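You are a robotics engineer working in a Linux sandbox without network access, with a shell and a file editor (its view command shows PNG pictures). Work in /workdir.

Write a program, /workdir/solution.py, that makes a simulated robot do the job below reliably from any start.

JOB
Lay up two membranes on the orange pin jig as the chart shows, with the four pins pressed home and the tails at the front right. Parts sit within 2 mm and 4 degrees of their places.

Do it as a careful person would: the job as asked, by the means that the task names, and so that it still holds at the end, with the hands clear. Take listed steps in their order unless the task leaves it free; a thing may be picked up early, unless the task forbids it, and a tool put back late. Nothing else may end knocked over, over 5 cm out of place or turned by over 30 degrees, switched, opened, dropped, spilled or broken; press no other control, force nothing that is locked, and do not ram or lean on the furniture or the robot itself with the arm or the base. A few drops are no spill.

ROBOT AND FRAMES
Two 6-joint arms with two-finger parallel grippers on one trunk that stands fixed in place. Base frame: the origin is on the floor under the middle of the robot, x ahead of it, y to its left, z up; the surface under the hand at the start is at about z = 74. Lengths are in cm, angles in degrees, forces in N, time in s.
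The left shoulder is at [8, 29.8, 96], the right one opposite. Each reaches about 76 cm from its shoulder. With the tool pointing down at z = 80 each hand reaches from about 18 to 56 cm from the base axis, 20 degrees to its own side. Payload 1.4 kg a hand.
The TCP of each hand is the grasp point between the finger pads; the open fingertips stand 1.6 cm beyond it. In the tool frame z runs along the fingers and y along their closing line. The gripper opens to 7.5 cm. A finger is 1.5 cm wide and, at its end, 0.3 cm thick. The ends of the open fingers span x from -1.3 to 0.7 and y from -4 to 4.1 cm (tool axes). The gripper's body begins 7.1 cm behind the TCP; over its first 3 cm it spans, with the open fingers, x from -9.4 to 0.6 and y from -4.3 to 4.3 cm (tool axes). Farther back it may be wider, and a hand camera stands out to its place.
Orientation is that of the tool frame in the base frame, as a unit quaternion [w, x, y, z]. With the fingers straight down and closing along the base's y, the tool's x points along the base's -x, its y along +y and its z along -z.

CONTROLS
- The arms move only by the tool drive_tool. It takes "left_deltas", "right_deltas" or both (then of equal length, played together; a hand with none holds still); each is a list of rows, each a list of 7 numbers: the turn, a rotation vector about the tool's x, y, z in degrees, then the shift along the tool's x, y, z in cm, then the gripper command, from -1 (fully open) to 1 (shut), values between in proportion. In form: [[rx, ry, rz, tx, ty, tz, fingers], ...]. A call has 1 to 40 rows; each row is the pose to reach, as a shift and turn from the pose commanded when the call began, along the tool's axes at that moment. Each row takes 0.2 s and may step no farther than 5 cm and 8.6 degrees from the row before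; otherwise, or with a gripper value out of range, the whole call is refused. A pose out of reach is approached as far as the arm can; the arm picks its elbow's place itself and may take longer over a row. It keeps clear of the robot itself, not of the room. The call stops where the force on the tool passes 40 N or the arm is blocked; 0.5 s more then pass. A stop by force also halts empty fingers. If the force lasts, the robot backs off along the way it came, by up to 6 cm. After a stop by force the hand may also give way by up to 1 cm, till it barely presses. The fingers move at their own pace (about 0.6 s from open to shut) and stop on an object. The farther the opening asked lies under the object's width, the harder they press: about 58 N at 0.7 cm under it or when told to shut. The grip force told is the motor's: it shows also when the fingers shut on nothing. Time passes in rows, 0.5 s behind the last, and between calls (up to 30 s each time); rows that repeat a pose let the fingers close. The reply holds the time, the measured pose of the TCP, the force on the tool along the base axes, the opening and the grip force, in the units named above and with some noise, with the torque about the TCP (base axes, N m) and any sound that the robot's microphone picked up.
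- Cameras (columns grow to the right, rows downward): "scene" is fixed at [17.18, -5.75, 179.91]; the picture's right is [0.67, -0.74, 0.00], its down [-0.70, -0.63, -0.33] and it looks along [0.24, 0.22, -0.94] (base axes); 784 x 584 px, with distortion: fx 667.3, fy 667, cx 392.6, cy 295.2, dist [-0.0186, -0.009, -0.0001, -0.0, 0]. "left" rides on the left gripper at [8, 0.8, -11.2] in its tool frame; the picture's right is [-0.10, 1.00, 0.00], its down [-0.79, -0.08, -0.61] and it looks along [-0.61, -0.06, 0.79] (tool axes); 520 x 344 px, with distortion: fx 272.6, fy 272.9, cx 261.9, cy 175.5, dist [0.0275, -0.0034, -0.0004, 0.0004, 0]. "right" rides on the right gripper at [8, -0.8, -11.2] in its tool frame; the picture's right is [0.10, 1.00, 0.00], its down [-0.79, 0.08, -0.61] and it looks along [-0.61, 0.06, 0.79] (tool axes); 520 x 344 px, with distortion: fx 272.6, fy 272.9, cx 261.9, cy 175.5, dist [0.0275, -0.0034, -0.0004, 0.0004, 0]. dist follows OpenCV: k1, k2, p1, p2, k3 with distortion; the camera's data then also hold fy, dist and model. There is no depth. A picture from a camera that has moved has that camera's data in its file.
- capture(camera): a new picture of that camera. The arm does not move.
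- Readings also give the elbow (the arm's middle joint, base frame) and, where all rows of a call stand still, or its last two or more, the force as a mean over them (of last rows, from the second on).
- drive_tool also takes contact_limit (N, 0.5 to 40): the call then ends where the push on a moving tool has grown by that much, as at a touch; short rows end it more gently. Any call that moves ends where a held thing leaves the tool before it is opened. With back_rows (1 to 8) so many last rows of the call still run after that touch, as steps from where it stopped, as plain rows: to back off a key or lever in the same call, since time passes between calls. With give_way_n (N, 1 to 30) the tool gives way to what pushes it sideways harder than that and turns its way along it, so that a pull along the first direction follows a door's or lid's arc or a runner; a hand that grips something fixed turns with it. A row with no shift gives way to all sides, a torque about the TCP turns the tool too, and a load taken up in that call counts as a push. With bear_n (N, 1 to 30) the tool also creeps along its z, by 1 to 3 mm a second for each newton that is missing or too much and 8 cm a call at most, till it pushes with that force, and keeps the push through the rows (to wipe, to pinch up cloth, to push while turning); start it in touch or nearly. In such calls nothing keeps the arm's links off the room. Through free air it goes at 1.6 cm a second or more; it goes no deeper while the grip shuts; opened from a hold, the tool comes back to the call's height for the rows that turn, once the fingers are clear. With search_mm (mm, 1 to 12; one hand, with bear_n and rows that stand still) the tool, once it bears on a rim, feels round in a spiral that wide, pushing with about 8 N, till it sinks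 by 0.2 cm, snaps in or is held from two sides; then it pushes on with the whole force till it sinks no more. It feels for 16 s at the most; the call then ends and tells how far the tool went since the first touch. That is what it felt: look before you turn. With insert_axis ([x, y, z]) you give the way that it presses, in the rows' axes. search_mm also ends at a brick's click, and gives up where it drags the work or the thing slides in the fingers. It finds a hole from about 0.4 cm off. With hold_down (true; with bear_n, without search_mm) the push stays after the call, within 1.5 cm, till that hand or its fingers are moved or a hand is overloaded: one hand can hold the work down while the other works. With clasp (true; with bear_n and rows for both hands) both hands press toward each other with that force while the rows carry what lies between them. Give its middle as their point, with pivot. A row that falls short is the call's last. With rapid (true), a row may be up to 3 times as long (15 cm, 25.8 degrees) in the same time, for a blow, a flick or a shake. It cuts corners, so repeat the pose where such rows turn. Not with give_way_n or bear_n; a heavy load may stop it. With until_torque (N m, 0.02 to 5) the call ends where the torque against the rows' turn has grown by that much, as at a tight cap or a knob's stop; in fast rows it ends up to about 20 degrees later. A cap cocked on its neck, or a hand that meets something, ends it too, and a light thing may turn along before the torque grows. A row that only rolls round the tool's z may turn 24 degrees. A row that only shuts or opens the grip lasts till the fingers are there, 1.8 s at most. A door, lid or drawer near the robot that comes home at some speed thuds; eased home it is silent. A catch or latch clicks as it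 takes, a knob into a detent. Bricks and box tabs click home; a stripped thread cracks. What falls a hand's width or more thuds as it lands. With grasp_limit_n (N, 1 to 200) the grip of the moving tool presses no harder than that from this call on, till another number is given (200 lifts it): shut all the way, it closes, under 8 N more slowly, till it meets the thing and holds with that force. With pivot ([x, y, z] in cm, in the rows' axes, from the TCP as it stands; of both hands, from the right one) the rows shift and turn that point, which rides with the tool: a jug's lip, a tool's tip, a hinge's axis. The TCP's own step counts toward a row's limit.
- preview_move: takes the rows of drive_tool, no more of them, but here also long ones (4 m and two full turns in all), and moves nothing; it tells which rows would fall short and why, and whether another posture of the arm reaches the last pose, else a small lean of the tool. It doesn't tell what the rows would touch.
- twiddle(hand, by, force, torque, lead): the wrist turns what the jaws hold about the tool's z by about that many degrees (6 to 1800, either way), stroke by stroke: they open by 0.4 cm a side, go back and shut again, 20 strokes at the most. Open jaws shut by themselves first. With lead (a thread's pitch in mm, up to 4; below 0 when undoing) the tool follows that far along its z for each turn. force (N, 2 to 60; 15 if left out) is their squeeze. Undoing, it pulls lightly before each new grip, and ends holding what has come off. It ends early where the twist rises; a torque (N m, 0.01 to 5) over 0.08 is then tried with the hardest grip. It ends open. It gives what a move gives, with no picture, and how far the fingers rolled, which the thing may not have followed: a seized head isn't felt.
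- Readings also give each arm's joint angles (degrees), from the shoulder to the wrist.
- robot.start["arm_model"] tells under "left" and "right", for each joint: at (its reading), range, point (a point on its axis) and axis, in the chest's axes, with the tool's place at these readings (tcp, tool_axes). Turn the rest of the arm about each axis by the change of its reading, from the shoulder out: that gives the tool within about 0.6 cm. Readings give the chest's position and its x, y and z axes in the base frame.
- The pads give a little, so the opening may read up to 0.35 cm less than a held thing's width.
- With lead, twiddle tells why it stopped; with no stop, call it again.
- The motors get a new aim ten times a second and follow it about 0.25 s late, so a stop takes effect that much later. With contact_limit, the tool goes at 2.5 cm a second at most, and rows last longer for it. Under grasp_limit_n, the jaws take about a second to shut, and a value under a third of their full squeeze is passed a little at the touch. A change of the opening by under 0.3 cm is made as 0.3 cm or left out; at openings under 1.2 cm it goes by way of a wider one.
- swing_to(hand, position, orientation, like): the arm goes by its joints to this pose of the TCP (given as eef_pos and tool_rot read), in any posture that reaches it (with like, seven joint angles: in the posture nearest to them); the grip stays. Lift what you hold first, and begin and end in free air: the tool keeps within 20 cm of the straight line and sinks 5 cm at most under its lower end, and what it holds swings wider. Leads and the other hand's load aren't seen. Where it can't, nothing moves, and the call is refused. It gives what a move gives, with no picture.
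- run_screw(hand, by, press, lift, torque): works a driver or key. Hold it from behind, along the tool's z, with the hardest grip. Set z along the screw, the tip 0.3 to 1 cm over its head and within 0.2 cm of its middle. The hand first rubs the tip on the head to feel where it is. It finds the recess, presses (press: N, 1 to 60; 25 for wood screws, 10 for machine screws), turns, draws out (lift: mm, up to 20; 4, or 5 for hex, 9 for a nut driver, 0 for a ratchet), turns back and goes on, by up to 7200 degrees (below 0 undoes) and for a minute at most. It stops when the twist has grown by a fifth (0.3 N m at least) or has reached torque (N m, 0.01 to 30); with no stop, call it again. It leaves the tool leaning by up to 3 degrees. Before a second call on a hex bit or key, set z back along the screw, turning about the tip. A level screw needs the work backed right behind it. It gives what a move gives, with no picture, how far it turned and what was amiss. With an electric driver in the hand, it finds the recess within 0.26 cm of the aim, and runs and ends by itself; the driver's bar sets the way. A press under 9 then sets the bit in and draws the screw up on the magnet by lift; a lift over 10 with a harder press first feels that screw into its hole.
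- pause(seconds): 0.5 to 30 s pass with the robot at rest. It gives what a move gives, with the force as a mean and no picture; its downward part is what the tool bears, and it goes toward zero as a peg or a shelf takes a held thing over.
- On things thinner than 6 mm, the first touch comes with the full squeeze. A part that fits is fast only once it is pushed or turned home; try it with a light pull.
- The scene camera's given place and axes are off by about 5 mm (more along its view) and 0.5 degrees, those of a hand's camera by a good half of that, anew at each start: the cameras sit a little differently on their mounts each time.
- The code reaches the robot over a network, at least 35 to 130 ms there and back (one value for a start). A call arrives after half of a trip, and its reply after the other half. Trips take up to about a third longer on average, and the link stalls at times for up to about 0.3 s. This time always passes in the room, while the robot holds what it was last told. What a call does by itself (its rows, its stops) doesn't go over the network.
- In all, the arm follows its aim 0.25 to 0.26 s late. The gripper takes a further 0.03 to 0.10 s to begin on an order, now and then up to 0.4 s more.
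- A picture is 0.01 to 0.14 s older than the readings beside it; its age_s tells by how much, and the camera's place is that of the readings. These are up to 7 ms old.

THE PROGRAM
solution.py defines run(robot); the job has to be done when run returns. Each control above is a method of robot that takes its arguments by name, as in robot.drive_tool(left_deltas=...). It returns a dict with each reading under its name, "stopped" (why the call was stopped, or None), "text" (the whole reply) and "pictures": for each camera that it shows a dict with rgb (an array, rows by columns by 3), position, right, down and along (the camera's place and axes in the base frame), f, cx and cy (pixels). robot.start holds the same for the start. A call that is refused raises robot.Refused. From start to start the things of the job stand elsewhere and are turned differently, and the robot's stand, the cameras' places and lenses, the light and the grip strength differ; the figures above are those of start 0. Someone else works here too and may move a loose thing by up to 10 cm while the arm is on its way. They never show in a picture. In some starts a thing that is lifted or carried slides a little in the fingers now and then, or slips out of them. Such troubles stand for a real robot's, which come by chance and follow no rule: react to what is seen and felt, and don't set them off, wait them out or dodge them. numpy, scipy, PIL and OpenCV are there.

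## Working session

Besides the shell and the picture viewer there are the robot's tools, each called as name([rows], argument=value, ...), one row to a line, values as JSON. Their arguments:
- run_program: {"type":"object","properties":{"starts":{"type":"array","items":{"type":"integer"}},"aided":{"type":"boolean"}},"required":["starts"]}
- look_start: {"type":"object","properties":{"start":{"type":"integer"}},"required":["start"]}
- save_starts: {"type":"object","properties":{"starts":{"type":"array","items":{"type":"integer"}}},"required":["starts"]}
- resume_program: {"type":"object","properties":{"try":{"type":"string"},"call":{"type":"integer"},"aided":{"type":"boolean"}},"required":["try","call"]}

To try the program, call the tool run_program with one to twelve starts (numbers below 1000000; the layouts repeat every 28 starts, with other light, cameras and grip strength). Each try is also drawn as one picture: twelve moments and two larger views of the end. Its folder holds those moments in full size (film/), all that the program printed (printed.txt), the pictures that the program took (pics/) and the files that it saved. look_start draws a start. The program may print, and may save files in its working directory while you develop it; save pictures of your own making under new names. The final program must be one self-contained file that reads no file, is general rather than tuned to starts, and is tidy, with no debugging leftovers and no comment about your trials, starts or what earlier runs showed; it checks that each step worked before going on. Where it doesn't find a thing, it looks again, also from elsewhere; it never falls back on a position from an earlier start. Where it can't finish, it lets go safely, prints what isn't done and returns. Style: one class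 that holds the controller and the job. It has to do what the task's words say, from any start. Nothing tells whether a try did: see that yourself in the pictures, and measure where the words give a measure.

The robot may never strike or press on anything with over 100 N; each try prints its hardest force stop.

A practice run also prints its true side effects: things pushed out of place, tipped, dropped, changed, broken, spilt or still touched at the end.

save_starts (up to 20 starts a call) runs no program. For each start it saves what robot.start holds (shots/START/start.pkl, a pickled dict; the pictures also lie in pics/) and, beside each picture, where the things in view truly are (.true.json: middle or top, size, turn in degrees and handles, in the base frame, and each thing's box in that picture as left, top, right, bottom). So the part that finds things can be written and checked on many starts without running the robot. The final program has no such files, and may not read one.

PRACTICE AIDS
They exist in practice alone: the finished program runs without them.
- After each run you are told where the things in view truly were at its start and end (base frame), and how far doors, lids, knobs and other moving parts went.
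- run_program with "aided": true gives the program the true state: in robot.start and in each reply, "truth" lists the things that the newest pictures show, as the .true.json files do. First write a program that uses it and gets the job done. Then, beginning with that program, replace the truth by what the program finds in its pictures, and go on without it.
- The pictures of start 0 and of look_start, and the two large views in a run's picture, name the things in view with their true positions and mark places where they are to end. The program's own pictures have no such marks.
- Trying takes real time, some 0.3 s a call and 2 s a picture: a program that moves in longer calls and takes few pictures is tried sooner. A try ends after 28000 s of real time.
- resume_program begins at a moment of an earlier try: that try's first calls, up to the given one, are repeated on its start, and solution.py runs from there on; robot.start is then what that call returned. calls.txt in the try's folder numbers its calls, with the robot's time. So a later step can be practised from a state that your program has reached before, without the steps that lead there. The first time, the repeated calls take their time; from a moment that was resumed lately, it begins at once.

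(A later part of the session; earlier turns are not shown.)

```bash
cd /workdir && sed -n 620,985p p3_job.py
```

```text
            start, way = rest.frame, (goal - rest.frame)[:2, 3]
            way *= 1 + rest.lag / norm(way)         # the fingertips trail the hand, whose wrist is soft
            if self.stroke(guide, spots, way, REST_PUSH):
                gain = distance(start, rest.frame)
                rest.moved += max(0.5, gain)
                rest.lag = np.clip(norm(way) - gain - 0.4, 0.7, 2.3) if gain > 0.3 else rest.lag
                return True
        return plan.cost > 10 and self.nudge_jig(shoulder)

    def nudge_jig(self, shoulder):
        """Bring the jig a little nearer to a shoulder; False if that can't be done, or has been."""
        jig = self.part("jig")
        goal = self.way_nearer(jig, shoulder, NUDGE - jig.moved)
        if goal is not None:
            self.note("ease", "jig", (goal - jig.frame)[:2, 3])
            jig.moved = NUDGE
            self.push_jig(goal)
        return goal is not None

    def slide_film(self, plan):
        """Drag a film that lies badly to a place where the fingers get at it; False if there is none."""
        film, choices = plan.film, []
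        start = self.settled(film, film.frame, 0.4)
        gaps = self.clearance(apply(start, FILM_POINTS), but=film)
        for angle, length in itertools.product(range(0, 360, 45), (3, 7)):
            way = length * turn(z=yaw_of(start) + angle)[:2, 0]
            path = [apply(shift(*(share * way)) @ start, FILM_POINTS) for share in (0.25, 0.5, 0.75, 1)]
            blocked = [(self.clearance(points, but=film) < -0.3).sum() for points in path]
            buried = any(covers(other.kind, apply(inv(other.frame), path[-1]).T, 0.5).any()
                         for other in self.known(*LAYERS) if other is not film)
            if max(blocked) <= (gaps < -0.3).sum() and not (blocked[-1] or buried) and self.on_table(path[-1]):
                goal = self.settled(film, flattened(shift(*way) @ start), 3)
                cost = min(self.plan_film(hand, film, plan.index, goal).cost for hand in self.hands)
                reach = min(distance(goal, hand.shoulder) for hand in self.hands)
                choices.append((min(cost, 30) + length / 4 + reach / 3, cost, way))
        spots = sorted((shift(x, y, 0.3) for (x, y, _), gap in zip(FILM_POINTS, gaps) if gap < 0.7 and abs(y) < 2.5),
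                       key=lambda spot: norm(spot[:2, 3]))
        for _, cost, way in sorted(choices, key=lambda choice: choice[0])[:3]:
            self.note("slide", way, cost, plan.cost, film.misses)
            if (cost < plan.cost - 1 or film.misses > 1 or np.isinf(plan.cost)) and any(
                    self.stroke(film, spots[first:first + 4], way, TOUCH) for first in range(0, len(spots), 4)):
                film.moved, film.misses = film.moved + 1, 0
                return True
        return False

    def is_sunk(self, film, rest):
        """Whether a film lies between two ribs of a rest; level and high, it may lie on a rib and a neighbour."""
        place = inv(rest.frame) @ film.frame
        between = abs(place[1, 0]) < 0.2 and abs(place[0, 3]) < 6 and abs(abs(place[1, 3]) - RIB_PITCH / 2) < 2
        return between and (tilt_of(place) > 9 or place[2, 3] < -0.7 or not self.films_on(rest))

    def lift_out(self, film, rest):
        """Take a film that has fallen between the ribs of a rest by an end, and lay it on a free rib.

        From under a neighbour it comes out edge first, or the neighbour is moved.  False if neither can be done."""
        rest.frame = flattened(rest.frame, REST_Z)
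        start = shift(z=TROUGH_Z - apply(film.frame, FILM_POINTS)[:, 2].min()) @ film.frame
        cover, path = self.cover(film, start), [shift(z=2.5) @ start]
        if cover:
            side = -np.sign((inv(start) @ cover.frame)[1, 3])
            tipped = flattened(start, TROUGH_Z + 1.2) @ turn(x=18 * side)
            path = [tipped, tipped @ shift(y=3 * side)]
        ribs = [rest.frame @ shift(y=y) for y in (-RIB_PITCH, 0, RIB_PITCH)]
        ribs = [rib for rib in ribs
                if all(distance(rib, other.frame) > 4 for other in self.known(*LAYERS) if other is not film)]
        far = [rib for rib in ribs if distance(rib, start) > RIB_PITCH]
        film.moved += 1
        return self.lay_on_rib(film, END_GRIPS, [start] + path, ribs) or bool(
            cover and self.lay_on_rib(cover, FILM_GRIPS, [cover.frame, shift(z=2.5) @ cover.frame], far))

    def lay_on_rib(self, film, grips, path, ribs):
        """Bring a film from the first pose of a path, by way of the others, onto a rib; False if no hand can."""
        def plan_for(hand, rib):
            def onward(grip):
                return self.strain(hand, [frame @ grip for frame in path[1:] + [end]], FILM_GAP)

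            end = rib @ turn(z=180 * (path[0][:2, 0] @ rib[:2, 0] < 0))
            return self.plan_grip(hand, film, path[0], grips, onward), end

        choices = [plan_for(hand, rib) for hand in self.hands for rib in ribs]
        plan, end = min(choices, key=lambda choice: choice[0].cost, default=(None, None))
        self.note("lift out", film.kind, len(path), plan and "%.1f" % plan.cost, getattr(plan, "text", ""), len(ribs))
        if plan is None or np.isinf(plan.cost):
            return False
        hand = plan.hand
        self.take_film(plan)
        if hand.load:
            moved, hand.load.origin = shift(*(film.frame - path[0])[:3, 3]), end @ inv(hand.load.frame)
            for frame in path[1:]:
                if hand.load:
                    self.drive(hand, moved @ frame @ inv(hand.load.frame), step=0.7, wait=1)
            self.put_down(hand)
            self.look_at(hand, self.known(film.kind)[-1])
        return True

    def on_table(self, points):
        beside = abs(points[:, 1] - self.part("jig").frame[1, 3])
        return points[:, 0].min() > self.front - 3 and points[:, 0].max() < self.wall + 8 and beside.max() < 50

    def settled(self, film, frame, most):
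        """This pose of a film, raised or lowered by at most so much till the film just touches what is under it."""
        return shift(z=-np.clip(self.clearance(apply(frame, FILM_POINTS), -0.3, film).min(), -most, most)) @ frame

    # ------------------------------------------------------------ pins

    def pins_in(self, view, middle, radius):
        """The likeliest standing and fallen pin within `radius` of `middle`, on the table or on the jig."""
        camera, jig = inv(view.pose), self.part("jig").frame
        for part in self.known("block", "rest", *LAYERS):
            top = footprint(part.kind, 0.1 if part.kind == "block" else 0.8)
            hide(view, camera @ part.frame, np.vstack([top, top - (0, 0, part.frame[2, 3] - TABLE_Z)]), 1)
        ring = circle_edges(0, 0, 0.7, False, MARKS, 12)[:, :3]
        for frame in self.seated_pins():
            hide(view, camera @ frame, np.vstack([ring, ring + (0, 0, 2)]), 1)
        marks = SimpleNamespace(**{**vars(view), "hidden": 0 * view.hidden})
        for bush in BUSHES:
            hide(marks, camera @ jig @ bush, ring, 1)
        for half, (x0, x1, y0, y1) in itertools.product(HALVES, PATCHES):
            hide(marks, camera @ jig @ shift(*half), list(itertools.product((x0, x1), (y0, y1), (0,))), 1)
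        x, y = np.meshgrid(*(centre + np.arange(-half, half, 0.15) for centre, half in zip(middle, radius)))
        x = np.clip(x, self.front - 2, self.wall + 1)
        on_jig = covers("jig", apply(inv(jig), np.dstack([x, y, 0 * x])).T).T
        return find_pins(view, np.dstack([x, y, np.where(on_jig, PLATE_Z, TABLE_Z)]), marks.hidden)

    def seated_pins(self):
        """Where pins stand out of the jig, or may stand out of the block."""
        return ([jig.frame @ BUSHES[index] for jig in self.known("jig") for index in self.pins]
                + [block.frame @ shift(x) for block in self.known("block") for x in self.sockets])

    def measure_pin(self, hand, pin, view):
        """Follow a loose pin by the jig, and mend its place where the picture shows it well.

        A standing pin shows badly between the fingers.  The way a fallen one points is decided by vote."""
        jig = self.part("jig")
        place = inv(jig.frame) @ pin.frame
        self.gauge(hand, view)
        pin.frame = jig.frame @ place
        score, frame = self.pins_in(view, pin.frame[:2, 3], (1.2, 1.2))[pin.kind]
        self.note("measure " + pin.kind, "%.2f" % score, frame[:3, 3], "%.0f" % yaw_of(frame))
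        agreement = (inv(pin.frame) @ frame)[0, 0]
        if pin.kind == "fallen" and score > 0.5 and abs(agreement) > 0.9:
            pin.votes += np.sign(agreement) * self.on_clean_spot(frame)
            if agreement < 0 <= pin.votes:
                frame = frame @ level((inv(frame) @ pin.frame)[0, 3], 0, 0, 180)
            pin.frame, pin.votes = frame, abs(pin.votes)
        elif pin.kind == "pin" and score > 0.3 and (self.tool(hand) - frame)[2, 3] > 4.2:
            bush = min(jig.frame @ BUSHES, key=lambda bush: distance(bush, frame))
            pin.frame = shift(*bush[:2, 3], PLATE_Z - 0.3) if distance(bush, frame) < 0.45 else frame
        return True

    def on_clean_spot(self, frame):
        return any(distance(self.part("jig").frame @ spot, frame) < 2 for spot in CLEAN_SPOTS)

    def examine(self, place):
        """Look at a place from two sides; note a pin there, standing or fallen, if both pictures agree on one."""
        hand, looks, merits = self.nearer_hand(place), [], {}
        for aside in next(self.sides):
            view = self.view_of(hand, place, aside, 7)
            self.gauge(hand, view)
            looks.append({kind: (score, inv(self.part("jig").frame) @ frame)
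                          for kind, (score, frame) in self.pins_in(view, place[:2, 3], (5, 5)).items()})
        for kind in looks[0]:
            scores, frames = zip(*(look[kind] for look in looks))
            crossing = abs((inv(frames[0]) @ frames[1])[1, 0])
            merits[kind] = np.mean(scores) - 0.15 * min(2, distance(*frames)) - 0.3 * crossing
        kind = max(merits, key=merits.get)
        _, frame = max((look[kind] for look in looks), key=lambda entry: entry[0])
        frame = self.part("jig").frame @ frame
        self.note("examine", kind, np.array(list(merits.values())), frame[:3, 3], "%.0f" % yaw_of(frame))
        return merits[kind] > 0.23 and bool(self.add(kind, frame, loose=True))

    def look_for_pin(self):
        """Search for a pin where it left the hand, then all over the table; if it isn't seen, try the block again."""
        lost, self.lost = self.lost, None
        if lost is not None:
            block = self.part("block").frame
            near = [x for x in SOCKETS if x not in self.sockets and distance(block @ shift(x), lost) < 2]
            self.sockets += near
            if self.examine(lost) or near or self.examine(lost):
                return
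        centre = self.part("jig").frame[:2, 3]
        for aside, ahead in itertools.product((0,) if self.sockets else (0, -16, 16, -32, 32), (-20, -9, 0)):
            place = shift(*centre + (ahead, aside), TABLE_Z)
            hand = self.nearer_hand(place)
            self.travel(hand, self.within_reach(hand, place @ grip_pose(0, 13, 0), 10), PIN_GAP)
            view = self.see(hand)
            self.gauge(hand, view)
            for _ in range(2):
                found = self.pins_in(view, place[:2, 3] + (5, 0), (18, 18))
                score, frame = max(found.values(), key=lambda entry: entry[0])
                self.note("stray", frame[:3, 3], "%.2f" % score)
                if score > 0.4 and self.examine(frame):
                    return
                hide(view, inv(view.pose) @ frame, footprint("pin", 2.5))
        self.sockets = self.sockets or list(SOCKETS)

    def low_strain(self, hand, tool, pin):
        """The cost of a pose at a fallen pin, with the fingertips on the ground and the hand leaning far over."""
        cost = self.strain(hand, [tool, shift(z=4) @ tool], PIN_GAP)
        for margin, penalty in ((0, np.inf), (0.15, 5), (0.3, 3), (0.6, 2)):
            if np.isfinite(cost) and (self.room(tool, FALLEN_GAP, margin, pin).min() < -0.2
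                                      or self.clearance(apply(tool, body_points()), 0.7 + 3 * margin, pin).min() < 0.1):
                return cost + penalty
        return cost

    def plan_fallen(self, pin):
        """How to take a fallen pin: cost, hand, grip, and the tool's pose at which to let it go.

        With the hand leaning far back, and then far forward, the pin is stood on its foot.  For that
        it is first laid on a clean spot, where its point shows well, and turned to suit."""
        def grip(x, heading, pitch):
            tool = grip_pose(x, 0, heading, pitch)
            return shift(z=dip(tool)) @ tool

        tipping, plans = grip(-0.2, 0, -33), []
        places = [self.part("jig").frame @ spot @ turn(z=yaw) for spot in CLEAN_SPOTS for yaw in range(0, 360, 15)]
        if self.on_clean_spot(pin.frame):
            for hand, end in itertools.product(self.hands, places @ turn(y=5) @ inv(FOOT) @ tipping):
                cost = self.low_strain(hand, pin.frame @ tipping, pin) + self.low_strain(hand, end, pin)
                plans.append((cost + distance(end, pin.frame) / 10, hand, tipping, end))
        costs = [min(self.low_strain(hand, place @ tipping, pin) for hand in self.hands) for place in places]
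        for hand, x, heading, pitch in itertools.product(self.hands, (0, -0.8, 0.7), (0, 180), (0, 15, 30, -15)):
            plain = grip(x, heading, pitch)
            cost, y = min((self.low_strain(hand, pin.frame @ shift(y=y) @ plain, pin) + 2 * y * y, y)
                          for y in (0, 0.3, -0.3, 0.6, -0.6, 0.9, -0.9))
            cost += 6 + abs(x) + abs(pitch) / 15
            plans += [(cost + costs[index] + self.strain(hand, [places[index] @ plain], PIN_GAP), hand,
                       shift(y=y) @ plain, places[index] @ plain) for index in np.argsort(costs)[:30]]
        return min(plans, key=lambda plan: plan[0])

    def move_fallen(self, pin):
        """Stand a fallen pin up, or bring it a step nearer to that."""
        cost, hand, grip, end = self.plan_fallen(pin)
        self.note("lying", hand.name, "%.1f" % cost, grip[:3, 3], "tilt %.0f" % tilt_of(grip @ DOWN), end[:3, 3], "%.0f" % tilt_of(end @ DOWN))
        end = inv(self.part("jig").frame) @ end
        if np.isfinite(cost) and self.approach(hand, pin, shift(z=0.35) @ grip, FALLEN_GAP):
            self.shut_on_ground(hand, 0, PIN_SQUEEZE)
            self.forget(pin)
            self.note("gripped", self.opening(hand), (inv(pin.frame @ grip) @ self.tool(hand))[:3, 3], rotation_vector(inv(pin.frame @ grip) @ self.tool(hand)), "up %.2f" % (self.tool(hand) - pin.frame @ grip)[2, 3], self.state[hand.name + "_wrist_torque"])
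            hand.load = SimpleNamespace(kind="pin", frame=inv(grip) @ FOOT, origin=end)
            self.put_down(hand)

    def pin_heading(self, hand, place, pitch, part=None):
        """The cost of the best way to face an upright pin at `place` (of a part, if given), and its heading there."""
        choices = []
        for aside in range(-105, 106, 15):
            heading = bearing(hand.arm, place) + aside
            goals = [place @ grip_pose(0, height, heading, pitch) for height in (0.5, 3.5)]
            cost = abs(aside) / 90 + self.strain(hand, goals, PIN_GAP)
            if part and part.kind == "block":
                cost += abs(np.cos(np.radians(heading)))
            elif part:
                cost += 10 * (self.room(goals[0], PIN_GAP, 0.3, part).min() < 0)
            choices.append((cost, heading))
        return min(choices)

    def plan_pin(self, bush):
        """The easiest way to bring a pin to a bush; one that stands loose comes before those in the block."""
        sources = [(pin, 0, shift(z=PIN_DEPTH)) for pin in self.known("pin")]
        plans, sources = [], sources or [(self.part("block"), x, shift(x)) for x in self.sockets]
        for hand, pitch in itertools.product(self.hands, (0, 10, 20, 28, 35)):
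            cost = self.pin_heading(hand, self.part("jig").frame @ bush, pitch)[0] + abs(pitch - 10) / 10
            for part, socket, waist in sources if np.isfinite(cost) else ():
                extra, heading = self.pin_heading(hand, part.frame @ waist, pitch, part)
                plans.append(SimpleNamespace(cost=cost + extra - 0.5 * (not hand.parked), hand=hand, pitch=pitch,
                                             part=part, socket=socket, grip=waist @ grip_pose(0, 0.5, heading, pitch)))
        return min((plan for plan in plans if np.isfinite(plan.cost)), key=lambda plan: plan.cost, default=None)

    def take_pin(self, plan):
        """Grip a standing pin and lift it."""
        hand, part = plan.hand, plan.part
        if not self.approach(hand, part, plan.grip, PIN_GAP):
            return
        self.drive(hand, width=0, wait=3, grasp_limit_n=FULL_SQUEEZE)
        if part.kind == "block":
            self.sockets.remove(plan.socket)
            self.measure(hand, part)
        else:
            self.forget(part)
        if not self.holds(hand, "pin"):
            self.note("empty", self.opening(hand))
            self.lost = part.frame if part.kind == "pin" else None
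            self.let_go(hand, PIN_GAP)
            return
        foot = part.frame @ shift(plan.socket, 0, -PIN_DEPTH * (part.kind == "block"))
        held = inv(self.tool(hand)) @ foot
        self.note("pin", held[:3, 3], held[:3, 2], self.opening(hand))
        held = shift(held[0, 3], 0, held[2, 3]) @ turn(y=np.degrees(np.arctan2(held[0, 2], held[2, 2])))
        spot = CLEAN_SPOTS[0] @ turn(z=self.pin_heading(hand, self.part("jig").frame @ CLEAN_SPOTS[0], plan.pitch)[1])
        hand.load, gripped = SimpleNamespace(kind="pin", frame=held, origin=spot @ inv(held)), self.tool(hand)
        self.rise(hand, 2.5)
        if hand.load and part.kind == "block" and self.block_hangs(hand, part, self.tool(hand) @ inv(gripped)):
            self.drive(hand, gripped, step=0.6, wait=1)
            self.let_go(hand, PIN_GAP)

    def block_hangs(self, hand, block, lift):
        """Whether the block has come up on a jammed pin that was lifted so."""
        view = self.see(hand)
        fit = best_fit([find(view, "block", frame, (2, 2), [-8, -4, 0, 4, 8], MODELS["block"])
                        for frame in (block.frame, lift @ block.frame)])
        self.note("hangs", fit and ("%.2f" % fit.fit, fit.hit.sum(), (view.pose @ fit.frame - block.frame)[:3, 3]), (lift @ block.frame - block.frame)[:3, 3])
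        return bool(fit) and fit.fit > 0.7 and (view.pose @ fit.frame - block.frame)[2, 3] > 1.5

    def press_pin(self, hand, bush, pitch):
        """Feel the held pin into a bush and press it till it snaps home."""
        jig, pin = self.part("jig"), hand.load
        heading = self.pin_heading(hand, jig.frame @ bush, pitch)[1]
        spots = np.array(list(itertools.product(np.linspace(-0.5, 0.5, 21), repeat=2)))
        doubt = spots @ turn(z=heading)[:2, :2] / (0.22, 0.13)      # the jaws centre the pin in one direction only
        chances = 1 / (1 + (doubt ** 2).sum(1)) ** 2

        def over(spot, height):
            return jig.frame @ bush @ level(*spot, height, heading) @ inv(pin.frame)

        def touches():
            return self.state[hand.name + "_force"][2] > 20

        def look():
            if not (hand.load and self.measure(hand, jig)):
                return None
            place = (inv(jig.frame @ bush) @ self.tool(hand) @ pin.frame)[:3, 3]
            if place[2] > 0.15 and touches():       # the pin has slid out of the fingers a little
                pin.frame, place[2] = pin.frame @ shift(z=-place[2]), 0
            return place

        self.travel(hand, over((0, 0), CARRY_Z - PLATE_Z))
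        foot = look()
        if foot is None or norm(foot[:2]) > 3:
            return False
        for attempt in range(2 * TRIES):
            spot = spots[chances.argmax()]
            for height in (1.3, 0.5, 0.3, 0.25, 0.2, 0.2)[attempt > 0:]:
                if foot is None or foot[2] < -0.15 or (0.08 < foot[2] < 0.5 and norm(foot[:2] - spot) < 0.1):
                    break
                self.drive(hand, over(spot, height), step=1.5, wait=1)
                foot = look()
            self.note("over bush", spot, foot)
            for _ in range(2):
                if foot is not None and foot[2] > -0.15 and not touches():
                    self.drive(hand, over(spot, -0.35), step=0.3, wait=1)
                    foot = look()
                    self.note("pecked", foot, self.state[hand.name + "_force"])
            if foot is None:
                return False
            if foot[2] < -0.15 or attempt % 4 == 3:
                self.press(hand, PIN_PUSH, wait=9, search_mm=4 if foot[2] < -0.15 else 7)
                snapped = "snap" in self.state["text"]
                foot = look()
                self.note("pressed", snapped, foot)
                if foot is None or snapped or foot[2] < 0.15 - PIN_DEPTH:
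                    return snapped
            chances *= 1 - 0.9 * np.exp(-((spots - foot[:2]) ** 2).sum(1) / 0.13 ** 2)
            self.rise(hand, 1.2 - foot[2])
            foot = look()
        return False

    def bring_pin(self, index):
        """Take a standing pin to a bush; True if it is home there."""
        plan = self.plan_pin(BUSHES[index])
        if plan is None:
            if not self.nudge_jig(self.nearer_hand(self.part("jig").frame @ BUSHES[index]).shoulder):
                raise RuntimeError("a pin is out of reach")
            return False
        hand = plan.hand
        self.note("pin plan", index, plan.part.kind, hand.name, plan.pitch, plan.socket, round(plan.cost, 1))
        self.take_pin(plan)
```

```bash
cd /workdir && cat devwrap.py && cat mk.sh mkfinal.py chk.py && ls runs | tail -20 && tail -30 runs/071*/out.txt
```

```text
# ---- development wrapper
import sys, pickle, time
np.set_printoptions(precision=2, suppress=True, linewidth=200)
class Logged:
    def __init__(s,robot): s.robot=robot; s.start=robot.start; s.Refused=robot.Refused; s.log=[('start',{},robot.start)]; s.notes=[]
    def __getattr__(s,name):
        f=getattr(s.robot,name)
        def call(**k):
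            r=f(**k); s.log.append((name,k,r))
            x=[l[:170] for l in r['text'].split('\n') if not l.startswith(('left_','right_','chest','t:','left j','right j','taken','stops so far','head pan'))]
            if x: print('   #',len(s.log)-1,name,x)
            return r
        return call
def _note(self,*a):
    print(len(self.robot.log)-1,*a,flush=True)
    self.robot.notes.append((len(self.robot.log)-1,a[0],[(h.error.copy(),h.load and (h.load.kind,h.load.frame.copy())) for h in self.hands],[(p.kind,p.frame.copy()) for p in getattr(self,'parts',[])],list(self.laid),[getattr(h,'mount',None) for h in self.hands]))
MembraneJob.note=_note
def run(robot):
    out=sys.stdout; sys.stdout=open('out.txt','w'); R=Logged(robot); t=time.process_time()
    try:
        MembraneJob(R).run(); R.capture(camera='scene')
    finally:
        print('cpu %.0f'%(time.process_time()-t)); sys.stdout.flush()
        for n,k,r in R.log:
            for p in r.get('pictures',{}).values(): p['rgb']=cv2.imencode('.png',np.ascontiguousarray(p['rgb']))[1]
        pickle.dump((R.log,R.notes),open('log2.pkl','wb'))
        out.write(''.join(l for l in open('out.txt') if l.startswith(('Not ','Stopped'))))
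cd /workdir; cat p1_vision.py p2_arm.py > core.py; cat p1_vision.py p2_arm.py p3_job.py devwrap.py > solution.py; python3 -c "import solution"
import re
text=''.join(open(f).read() for f in ('p1_vision.py','p2_arm.py','p3_job.py'))
lines=[l for l in text.split('\n') if not re.match(r'\s*self\.note\(',l) and not l.endswith('# dev')]
open('final.py','w').write('\n'.join(lines))
print(len(lines),'lines; long:',[i+1 for i,l in enumerate(lines) if len(l)>120])
"""python3 chk.py RUN : judge the end state of aided runs from the log's last truth, and list events"""
import sys,glob,re,numpy as np
for f in sorted(glob.glob('/workdir/runs/%03d_start*'%int(sys.argv[1])),key=lambda f:int(f.split('start')[1])):
    L=open(f+'/out.txt').read().split('\n'); ev=[]; n=0
    for l in L:
        w=l.split()
        if len(w)<2: continue
        if w[0].isdigit(): n=int(w[0])
        if w[1] in('slipped','empty','slide','dropped','lying','examine'): ev.append('%s:%s'%(w[0],w[1]+('-'+w[2] if w[1] in('slipped','dropped','examine') else '')))
        elif w[1]=='ease': ev.append('%s:ease-%s'%(w[0],w[2]))
        elif w[1]=='measure' and w[2]=='failed': ev.append(w[0]+':mf')
        elif w[1]=='pressed' and w[2]=='False': ev.append(w[0]+':nosnap')
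        elif w[1]=='laid' and ('[]' in l): ev.append(w[0]+':notlaid')
        elif w[0]=='#' and 'out of reach' in l: ev.append(w[1]+':oor')
        elif w[0]=='#' and 'force' in l and 'bears' not in l: ev.append(w[1]+':FORCE')
        elif l.startswith(('Not','Trace')): ev.append(l[:60])
    print(f.split('/')[-1],n,L[-2],'pecks',sum(' pecked' in l for l in L),'plans',sum(' film plan' in l for l in L),' '.join(ev[:30]))
063_start185
063_start186
063_start187
068_start1000
068_start1005
068_start1026
068_start1029
068_start1048
068_start1049
068_start1050
068_start1052
068_start1064
068_start1065
068_start1066
068_start179
069_start1002
069_start1052
069_start1054
070_start1052
071_start1052
   # 412 drive_tool ["left hand out of reach, approached as far as the arm can: row 1 (row 1: the arm would meet the robot's body; short by 0.4 cm and 6.0 degrees)"]
413 measure left jig fit 1.00 n 127 [1. 1. 1. 0.] tilt 0.0 d [0.   0.   0.01] moved [-0.01  0.    0.  ] 0.0 at [38.17  8.59 75.2 ] -90
413 examine pin [0.46 0.45] [16.92  7.63 74.  ] 0
413 ease jig [0.  4.3]
413 haul [0.  4.3] -0
413 stroke jig left [ 10.7 -10.7   0.9] [4.1  1.34] 0.2
415 measure left jig fit 0.97 n 223 [1.   0.95 1.   0.  ] tilt 0.3 d [0.   0.   0.07] moved [-0.36  0.11  0.  ] 0.2 at [38.27  8.95 75.2 ] -90
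417 measure left jig fit 0.99 n 174 [0.98 1.   1.   0.  ] tilt 0.2 d [0.   0.   0.01] moved [-0.02  0.05  0.  ] 0.1 at [38.33  8.97 75.2 ] -90
419 measure left jig fit 0.99 n 135 [0.97 1.   1.   0.  ] tilt 0.2 d [-0.    0.    0.03] moved [ 0.   -0.01  0.  ] 0.0 at [38.32  8.97 75.2 ] -90
419 approached 2 0.01 0.10 [ 0.09  0.01 -0.3 ] False [-2.1, 2.1, 1.2]
420   force [-6.2, 1.1, 8.9]
422 measure left jig fit 0.96 n 199 [1.   0.93 1.   0.  ] tilt 0.2 d [ 0.    0.   -0.08] moved [-0.56  1.13  0.  ] 3.3 at [39.45  9.53 75.2 ] -86
422 pull [1.13 0.57 0.  ] 3.3
422 haul [-1.28  3.36] -4
Stopped: a pin is out of reach
Traceback (most recent call last):
  File "solution.py", line 1908, in run
    step()
    ~~~~^^
  File "solution.py", line 1949, in work
    for index in range(4): self.set_pin(index)
                           ~~~~~~~~~~~~^^^^^^^
  File "solution.py", line 1650, in set_pin
    elif self.bring_pin(index):
         ~~~~~~~~~~~~~~^^^^^^^
  File "solution.py", line 1624, in bring_pin
    raise RuntimeError("a pin is out of reach")
RuntimeError: a pin is out of reach
Not done: pins to press home: 1; green films to lay: 2; white films to lay: 2; clear films to lay: 2
cpu 76
```

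```bash
cd /workdir && cat p2_arm.py && sed -n 1,300p p1_vision.py
```

```text
# ---------------------------------------------------------------- the arms

DOWN = turn(y=180)      # fingers straight down, the camera toward -x


def arm_geometry(model, chest):
    """Link lengths and joint ranges of one arm, from its model."""
    used = [0, 1, 3, 4, 5, 6]
    base, shoulder, elbow, wrist, _, roll = np.array(model["point"], float)[used]
    axes, reading = np.array(model["axis"], float)[used], np.array(model["at"], float)[used]
    tool = pose(upright(np.array(model["tool_axes"], float).T), model["tcp"])
    side = np.array(model["point"], float)[5]
    centre = roll + axes[5] * ((side - roll) @ axes[5])
    upper, fore = elbow - shoulder, wrist - elbow
    bend = np.degrees(np.arccos(upper @ fore / norm(upper) / norm(fore)))
    return SimpleNamespace(
        base=np.r_[base[:2], shoulder[2]] + chest, sign=np.sign(axes[0][2]), shoulder=norm((shoulder - base)[:2]),
        upper=norm(upper), fore=norm(fore), kink=reading[2] - bend, drop=norm(centre - wrist),
        centre=apply(inv(tool), centre), ranges=np.array(model["range"], float)[used])


def wrist_pose(heading, pitch, sideways, roll):
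    return turn(z=heading) @ turn(y=-pitch) @ turn(x=sideways) @ DOWN @ turn(z=roll)


def wrist_angles(arm, tool):
    """The angles that `wrist_pose` takes for this tool pose."""
    centre = apply(tool, arm.centre) - arm.base
    heading = np.degrees(np.arctan2(centre[1], centre[0]))
    local = turn(z=-heading) @ tool
    pitch, sideways = np.degrees([np.arctan2(local[0, 2], -local[2, 2]), np.arcsin(np.clip(local[1, 2], -1, 1))])
    return np.array([heading, pitch, sideways, yaw_of(wrist_pose(0, pitch, sideways, 0).T @ local)])


def joints_for(arm, tool):
    """Joint angles for a tool pose, and the slack to the nearest limit: degrees, or 3.5 a cm of reach."""
    centre = apply(tool, arm.centre) - arm.base
    heading, pitch, sideways, roll = wrist_angles(arm, tool)
    pitch = np.radians(pitch)
    out = norm(centre[:2]) - arm.shoulder - arm.drop * np.sin(pitch)
    up = centre[2] + arm.drop * np.cos(pitch)
    cosine = (out ** 2 + up ** 2 - arm.upper ** 2 - arm.fore ** 2) / (2 * arm.upper * arm.fore)
    bend = np.arccos(np.clip(cosine, -1, 1))
    lean = np.degrees(np.arctan2(out, up) - np.arctan2(arm.fore * np.sin(bend), arm.upper + arm.fore * np.cos(bend)))
    elbow = np.degrees(bend) + arm.kink
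    angles = np.array([arm.sign * heading, lean, elbow, 180 - lean - elbow - np.degrees(pitch),
                       90 - arm.sign * sideways, arm.sign * roll])
    stretch = 3.5 * (arm.upper + arm.fore - 0.2 - np.hypot(out, up))
    return angles, min(stretch, (angles - arm.ranges[:, 0]).min(), (arm.ranges[:, 1] - angles).min())


def poses_between(arm, start, end, step):
    """Tool poses along a straight line, turning the way that the wrist allows."""
    first, last = wrist_angles(arm, start), wrist_angles(arm, end)
    swing = abs(last - first) @ (0, 1, 1, 0) + abs((last - first) @ (1, 0, 0, -1))
    count = max(1, int(np.ceil(max(norm(end[:3, 3] - start[:3, 3]) / step, swing / 7))))
    return [pose(wrist_pose(*(first + share * (last - first)))[:3, :3], (start + share * (end - start))[:3, 3])
            for share in np.arange(1, count + 1) / count]


def bearing(arm, frame):
    """The direction from the shoulder to a pose, measured in that pose's frame."""
    out = frame[:2, 3] - arm.base[:2]
    return np.degrees(np.arctan2(out[1], out[0])) - yaw_of(frame)


def grip_pose(x, z, heading, pitch=0.0, roll=0.0):
    """A tool pose whose fingertips stand at (x, 0, z) of a part.

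    The camera looks along `heading`; a positive `pitch` points the fingers that way too, and
    `roll` leans the tool about the part's x."""
    return shift(x, 0, z) @ turn(x=roll) @ turn(z=heading) @ turn(y=-pitch) @ DOWN @ shift(z=-1.6)


def dip(tool):
    """How far the fingertips reach under z = 0, at the opening that holds a film."""
    return -apply(tool, [(x, y, 1.6) for x in (-0.7, 0.5) for y in (-3, 3)])[:, 2].min()


def digging(tool, way):
    """How far the fingers point along the level direction `way`; pushed so, they tend to dig into the table."""
    return max(0.0, tool[:2, 2] @ way / norm(way))


def finger_points(width):
    """Points all over the lower ends of both fingers."""
    sections = ((1.6, 0.72, 0.25), (0.8, 1.3, 0.4), (-0.6, 2.3, 0.7))       # z, how far back, how thick
    return np.array([(x, side * (width / 2 + y), z) for z, back, thick in sections
                     for x in (0.5, -back / 3, -back) for y in (0, thick) for side in (-1, 1)])


def body_points():
    """Points along the edges that come lowest when a hand with a narrow opening leans far over."""
    edges = ((-4, 1.8, -1), (-6, 2.2, -2.4), (-8, 3, -3.9), (-9.4, 4.3, -4.9), (8, 2.5, -9), (10.4, 2.5, -10.5))
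    return np.array([(x, y, z) for x, half, z in edges for y in np.linspace(-half, half, 5)])


def hand_points(width):
    """The outermost points of a hand: fingertips, finger slides and camera."""
    half = width / 2
    return np.array([(x, side * y, z) for side in (-1, 1) for x, y, z in (
        (0, half + 0.3, 1.6), (0.5, half + 2.7, -6.3), (-9.4, max(half + 2.7, 4.3), -7.1), (10.4, 2.5, -10.5))])
"""Lay up two keypad membranes on the pin jig.

Lengths are in cm and angles in degrees.  Poses are 4 x 4 matrices.  A part's own frame lies in
its top face: x along it toward the tails, y toward the pin holes, z up.
"""
import itertools
from functools import partial
from types import SimpleNamespace

import cv2
import numpy as np
from numpy.linalg import inv, norm
from scipy import fft
from scipy.spatial.transform import Rotation

TABLE_Z = 74.0
PLATE_Z = 75.2                          # top of the jig and of the pin block
REST_Z, TROUGH_Z = 76.05, 74.5          # a film on a rib of its rest, and between two ribs
JIG_YAW, JIG_RADIUS = -90.0, 15.7       # tails to the right; the circle that the jig sweeps as it turns
HALVES = ((-1.2, -4.2), (-1.2, 4.2))    # middles of the two lay-ups on the jig
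HOLES = ((-7.9, 1.3), (7.9, 1.3))       # pin holes of a film
KEYS = [(1.9 * i, 1.7 * j) for i in range(-3, 4) for j in (-1, 0, 1)]      # its dots or windows
PATCHES = ((9.6, 12, -2.5, -0.5), (-10.1, -9.3, 0.6, 1.8), (-10.1, -9.3, -2.2, -1),
           (-4.6, -3.4, -3.8, -3.1))    # dark marks on each half: x from, to, y from, to
SOCKETS = (-5.1, -1.7, 1.7, 5.1)        # pin places along the block
LAYERS = ("green", "white", "clear")
PINS = ("pin", "fallen")                # loose pins: standing, lying
PIN_DEPTH = 1.0                         # of a pin in the block, or home in its bush
FILM_WIDTH, TAIL_WIDTH, TAIL_Y = 5.6, 1.8, -1.5
GRIP_WIDTHS = {"pin": [0.8], "block": [4.0], **dict.fromkeys(LAYERS, [FILM_WIDTH, TAIL_WIDTH])}
EXTENTS = {"jig": (-13, 13, 8.8), "block": (-7, 7, 2), "rest": (-9, 9, 11.8), "pin": (-0.4, 0.4, 0.4),
           "green": (-9, 12.8, 2.8), "white": (-9, 9, 2.8), "clear": (-9, 12.8, 2.8)}   # least x, most x, half width
SOLIDS = {"jig": [(-13, 13, -8.8, 8.8, 0)], "block": [(-7, 7, -2, 2, 0)],      # boxes: x from, to, y from, to, top
          "pin": [(-0.4, 0.4, -0.4, 0.4, 3)], "fallen": [(-1.5, 1.5, -0.4, 0.4, 0.8)],
          "rest": [(-7.5, 7.5, -11.5, 11.5, -1.55)] + [(-6.7, 6.7, y - 1.5, y + 1.5, -0.05) for y in (-9, 0, 9)],
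          "white": [(-9, 9, -2.8, 2.8, 0)],
          **dict.fromkeys(("green", "clear"), [(-9, 9, -2.8, 2.8, 0), (9, 12.8, -2.4, -0.6, 0)])}
SEATED_PIN = (-0.4, 0.4, -0.4, 0.4, 2)
RIB_PITCH = 9.0                         # of the films on a rest
OPEN = 7.5
FINGER = np.array([(0.5, 0.87, -1.6), (0.5, 0.25, 1.6), (0.5, 0, 1.6), (-0.72, 0, 1.6), (-3.19, 0, -1.8)])


# ---------------------------------------------------------------- poses

def pose(rotation=None, position=(0, 0, 0)):
    matrix = np.eye(4)
    if rotation is not None:
        matrix[:3, :3] = rotation
    matrix[:3, 3] = position
    return matrix


def shift(x=0.0, y=0.0, z=0.0):
    return pose(None, (x, y, z))


def turn(x=0.0, y=0.0, z=0.0):
    """The pose turned by this rotation vector."""
    return pose(cv2.Rodrigues(np.radians([x, y, z]))[0])


def level(x, y, z, yaw):
    return shift(x, y, z) @ turn(z=yaw)


def rotation_vector(matrix):
    return Rotation.from_matrix(matrix[:3, :3]).as_rotvec(degrees=True)


def yaw_of(matrix):
    return float(np.degrees(np.arctan2(matrix[1, 0], matrix[0, 0])))


def tilt_of(matrix):
    return float(np.degrees(np.arccos(np.clip(matrix[2, 2], -1, 1))))


def wrap(angle):
    return (angle + 180) % 360 - 180


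def apply(matrix, points):
    return np.asarray(points, float) @ matrix[:3, :3].T + matrix[:3, 3]


def upright(matrix):
    """The nearest proper rotation."""
    left, _, right = np.linalg.svd(matrix)
    return left @ right


def footprint(kind, margin=0.0):
    """The corners of a part."""
    low, high, half = np.array(EXTENTS[kind]) + (-margin, margin, margin)
    return np.array([(low, -half, 0), (high, -half, 0), (high, half, 0), (low, half, 0)])


def beyond(kind, points):
    """How far points (x, y, ... in a part's frame) lie outside that part's outline."""
    low, high, half = EXTENTS[kind]
    return np.max([low - points[0], points[0] - high, abs(points[1]) - half], axis=0)


def covers(kind, points, margin=0.0):
    """Whether such points lie over or under the part."""
    return beyond(kind, points) < margin


def distance(first, second):
    """How far apart two poses are, seen from above."""
    return float(norm(first[:2, 3] - second[:2, 3]))


def flattened(frame, height=None):
    return level(*frame[:2, 3], frame[2, 3] if height is None else height, yaw_of(frame))


def laid_pose(kind, index):
    """Where a film belongs on a half, in the jig's frame."""
    return shift(*HALVES[index], 0.08 * (LAYERS.index(kind) + 1))


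def holes_off(frame):
    """How far the holes of a film at this pose, in the frame of its place, lie beside and above their bushes."""
    holes = np.c_[HOLES, (0, 0)]
    miss = apply(frame, holes) - holes
    return SimpleNamespace(aside=norm(miss[:, :2], axis=1).max(), lower=miss[:, 2].min(), upper=miss[:, 2].max())


def pushed_jig(frame, spot, way):
    """Where the jig comes to lie when a spot of it is pushed along `way`."""
    step = way / 4
    for _ in range(4):
        sideways = frame[:2, :2] @ (-spot[1, 3], spot[0, 3])
        spin = sideways @ step / ((0.9 * JIG_RADIUS) ** 2 + sideways @ sideways)
        frame = shift(*(step - spin * sideways)) @ frame @ turn(z=np.degrees(spin))
    return frame


# ---------------------------------------------------------------- edge models of the parts
# A model is a table of edge points: x, y, z, the level normal toward the brighter side, and a group.

OUTLINE, DOTS, MARKS, LAID = 0, 1, 2, 3


def circle_edges(x, y, radius, bright, group, count=6):
    angle = (np.arange(count) + 0.5) * 2 * np.pi / count
    out = np.c_[np.cos(angle), np.sin(angle)]
    return np.c_[[x, y] + radius * out, np.zeros(count), -out if bright else out, np.full(count, group)]


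def line_edges(start, end, group, step=0.6):
    """An edge that has its brighter side on the left."""
    start, end = np.array(start, float), np.array(end, float)
    length = norm(end - start)
    count = max(2, round(length / step))
    along = (end - start) / length
    points = start + np.outer((np.arange(count) + 0.5) / count, end - start)
    return np.c_[points, np.tile([0, -along[1], along[0], group], (count, 1))]


def box_edges(x0, x1, y0, y1, bright, group, step=0.6):
    corners = [(x0, y0), (x1, y0), (x1, y1), (x0, y1)][::1 if bright else -1]
    return np.vstack([line_edges(corners[i - 1], corners[i], group, step) for i in range(4)])


def dot_edges(x, y, radius, bright):
    return np.vstack([circle_edges(x + along, y + across, radius, bright, DOTS) for along, across in KEYS])


def film_model(kind):
    """The outline, dots and holes of a film; the white one has windows for dots, and no tail."""
    sides = [((-8.7, -2.8), (8.3, -2.8)), ((8.7, 2.8), (-8.7, 2.8)), ((-9, 2.5), (-9, -2.5))]
    if kind == "white":
        sides += [((9, -2.3), (9, 2.5))]
    else:
        sides += [((9, -0.4), (9, 2.5)), ((9.2, -2.4), (12.7, -2.4)), ((12.7, -0.6), (9.2, -0.6)),
                  ((12.8, -2.3), (12.8, -0.7))]
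    parts = [line_edges(a, b, OUTLINE) for a, b in sides]
    parts += [dot_edges(0, 0, 0.4, False) if kind == "white" else dot_edges(0, 0, 0.27, True)]
    parts += [circle_edges(x, y, 0.6, False, MARKS, 16) for x, y in HOLES]
    return np.vstack(parts)


def jig_model():
    """The jig's outline between its notches, and the dots and marks of both halves."""
    parts = [line_edges((-12.5, -8.8), (12.5, -8.8), OUTLINE), line_edges((12.5, 8.8), (-12.5, 8.8), OUTLINE)]
    for low, high in ((-8.4, -4.4), (-1.3, 4.0), (7.1, 8.4)):
        parts += [line_edges((13, low), (13, high), OUTLINE, 0.4), line_edges((-13, high), (-13, low), OUTLINE, 0.4)]
    for x, y in HALVES:
        parts += [dot_edges(x, y, 0.23, False)]
        parts += [box_edges(x + x0, x + x1, y + y0, y + y1, False, MARKS, 0.35) for x0, x1, y0, y1 in PATCHES]
    return np.vstack(parts)


def block_models(eye):
    """The block as seen from `eye`: each side that faces it may show best at its top or at its foot."""
    def toward(edges):
        return ((eye[:2] - edges[:, :2]) * edges[:, 3:5]).sum(1) / norm(eye[:2] - edges[:, :2], axis=1)

    top, rims = MODELS["block"], np.vstack([circle_edges(x, 0, 0.45, False, DOTS, 16) for x in SOCKETS])
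    end, side = ((toward(top) < 0) & (abs(top[:, axis]) > 0.5) for axis in (3, 4))
    return [np.vstack([top + np.outer(low, (0, 0, TABLE_Z - PLATE_Z, 0, 0, 0)), rims[toward(rims) > 0.3]])
            for low in (0 * end, end, side, end | side)]


def laid_edges(kind, index):
    """The outline and dots of a film that is laid on a half of the jig."""
    model = MODELS[kind][(MODELS[kind][:, 5] != MARKS) & (MODELS[kind][:, 0] < 9.1)]
    return np.c_[apply(laid_pose(kind, index), model[:, :3]), model[:, 3:5], np.full(len(model), LAID)]


MODELS = {"jig": jig_model(), "block": box_edges(-7, 7, -2, 2, True, OUTLINE, 0.35),
          **{kind: film_model(kind) for kind in LAYERS}}


# ---------------------------------------------------------------- pictures

BRIGHTNESS = np.float32([0.2, 0.7, 0.1])
OVEREXPOSED = 240   # from this level on, a colour says little
TINTED = 1.13       # the least ratio of two colours in a film's tail
WHITE_FIT = 0.7     # the least fit of a white film; much of its model fits the clear film too


def make_view(picture):
    """A picture with its lens, its camera's pose as read, and its colour gradients."""
    rgb = np.asarray(picture["rgb"])[..., :3].astype(np.float32)
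    smooth = cv2.GaussianBlur(rgb, (0, 0), 0.7)
    grey = smooth @ BRIGHTNESS
    scale = 1 / (8 * (cv2.GaussianBlur(grey, (0, 0), 3)[..., None] + 25))
    axes = np.array([picture["right"], picture["down"], picture["along"]], float).T
    dist = np.zeros(5) if picture.get("dist") is None else np.array(picture["dist"], float)
    return SimpleNamespace(
        rgb=rgb, grey=grey, pose=pose(upright(axes), picture["position"]), dist=dist,
        focal=np.array([picture["f"], picture.get("fy", picture["f"])]),
        centre=np.array([picture["cx"], picture["cy"]]), hidden=np.zeros(grey.shape, np.uint8),
        gradients=(cv2.Sobel(smooth, -1, 1, 0) * scale, cv2.Sobel(smooth, -1, 0, 1) * scale))


def project(view, points):
    """Pixels of points that are given in the camera's frame."""
    depth = np.maximum(points[..., 2], 0.1)
    x, y = np.clip(points[..., 0] / depth, -1.8, 1.8), np.clip(points[..., 1] / depth, -1.8, 1.8)
    k1, k2, p1, p2, _ = view.dist
    r2 = x * x + y * y
    gain = 1 + r2 * (k1 + k2 * r2)
    bent = np.stack([x * gain + 2 * p1 * x * y + p2 * (r2 + 2 * x * x),
                     y * gain + 2 * p2 * x * y + p1 * (r2 + 2 * y * y)], -1)
    return bent * view.focal + view.centre


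def sample(image, pixels):
    pixels = np.asarray(pixels, np.float32)
    grid = pixels if pixels.ndim == 3 else pixels[None]
    values = cv2.remap(image, grid[..., 0], grid[..., 1], cv2.INTER_LINEAR, borderMode=cv2.BORDER_REPLICATE)
    return values if pixels.ndim == 3 else values[0]


def in_sight(view, pixels, margin=2):
    rows, columns = view.grey.shape
    inside = ((pixels >= margin) & (pixels <= (columns - 1 - margin, rows - 1 - margin))).all(-1)
    return inside & (sample(view.hidden, pixels) == 0)


def hide(view, frame, points, margin=3):
    """Mark the outline of these points (of a frame given in the camera's) as hidden."""
    hull = cv2.convexHull(np.round(project(view, apply(frame, points))).astype(np.int32))
    cv2.fillConvexPoly(view.hidden, hull, 255)
    cv2.polylines(view.hidden, [hull], True, 255, 2 * margin + 1)


def hide_fingers(view, tool, width):
    for side in (-1, 1):
        for piece in (((0.5, 0, 1.6), (0.5, 0.25, 1.6), (-0.6, 0, 1.6), (0.5, 0.85, -1.6), (-9.4, 0, -7.1)),
                      ((0.5, 0, -1.6), (0.5, 0.85, -1.6), (0.5, 2.4, -5), (0.5, 2.7, -6.3), (0.5, 2.4, -9),
                       (-9.4, 0, -7.1))):
            hide(view, tool, [(x, side * (width / 2 + y), z) for x, y, z in piece])
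    hide(view, tool, [(0.5, y, z) for y in (-4.5, 4.5) for z in (-6.3, -9.5)])


def hide_edges(view, frame, kind):
    """Mark the outline of a part as hidden, and the windows and holes of a white film."""
    cv2.polylines(view.hidden, [np.round(project(view, apply(frame, footprint(kind)))).astype(np.int32)], True, 255, 4)
    for spots, radius in ((KEYS, 0.5), (HOLES, 0.7)) if kind == "white" else ():
        for x, y in spots:
            hide(view, frame, circle_edges(x, y, radius, False, MARKS, 12)[:, :3], 0)


def plane_pixels(view, plane, half, density):
    """Pixels of a square grid in a plane (given in the camera's frame)."""
    xs, ys = (np.arange(-round(h * density), round(h * density) + 1) / density for h in half)
    x, y = np.meshgrid(xs, ys)
    return project(view, apply(plane, np.dstack([x, y, 0 * x])))


def colours_at(view, frame, points):
    """The colours at those of the points that can be seen."""
    pixels = project(view, apply(frame, points))
    return sample(view.rgb, pixels)[in_sight(view, pixels)] + 5
```

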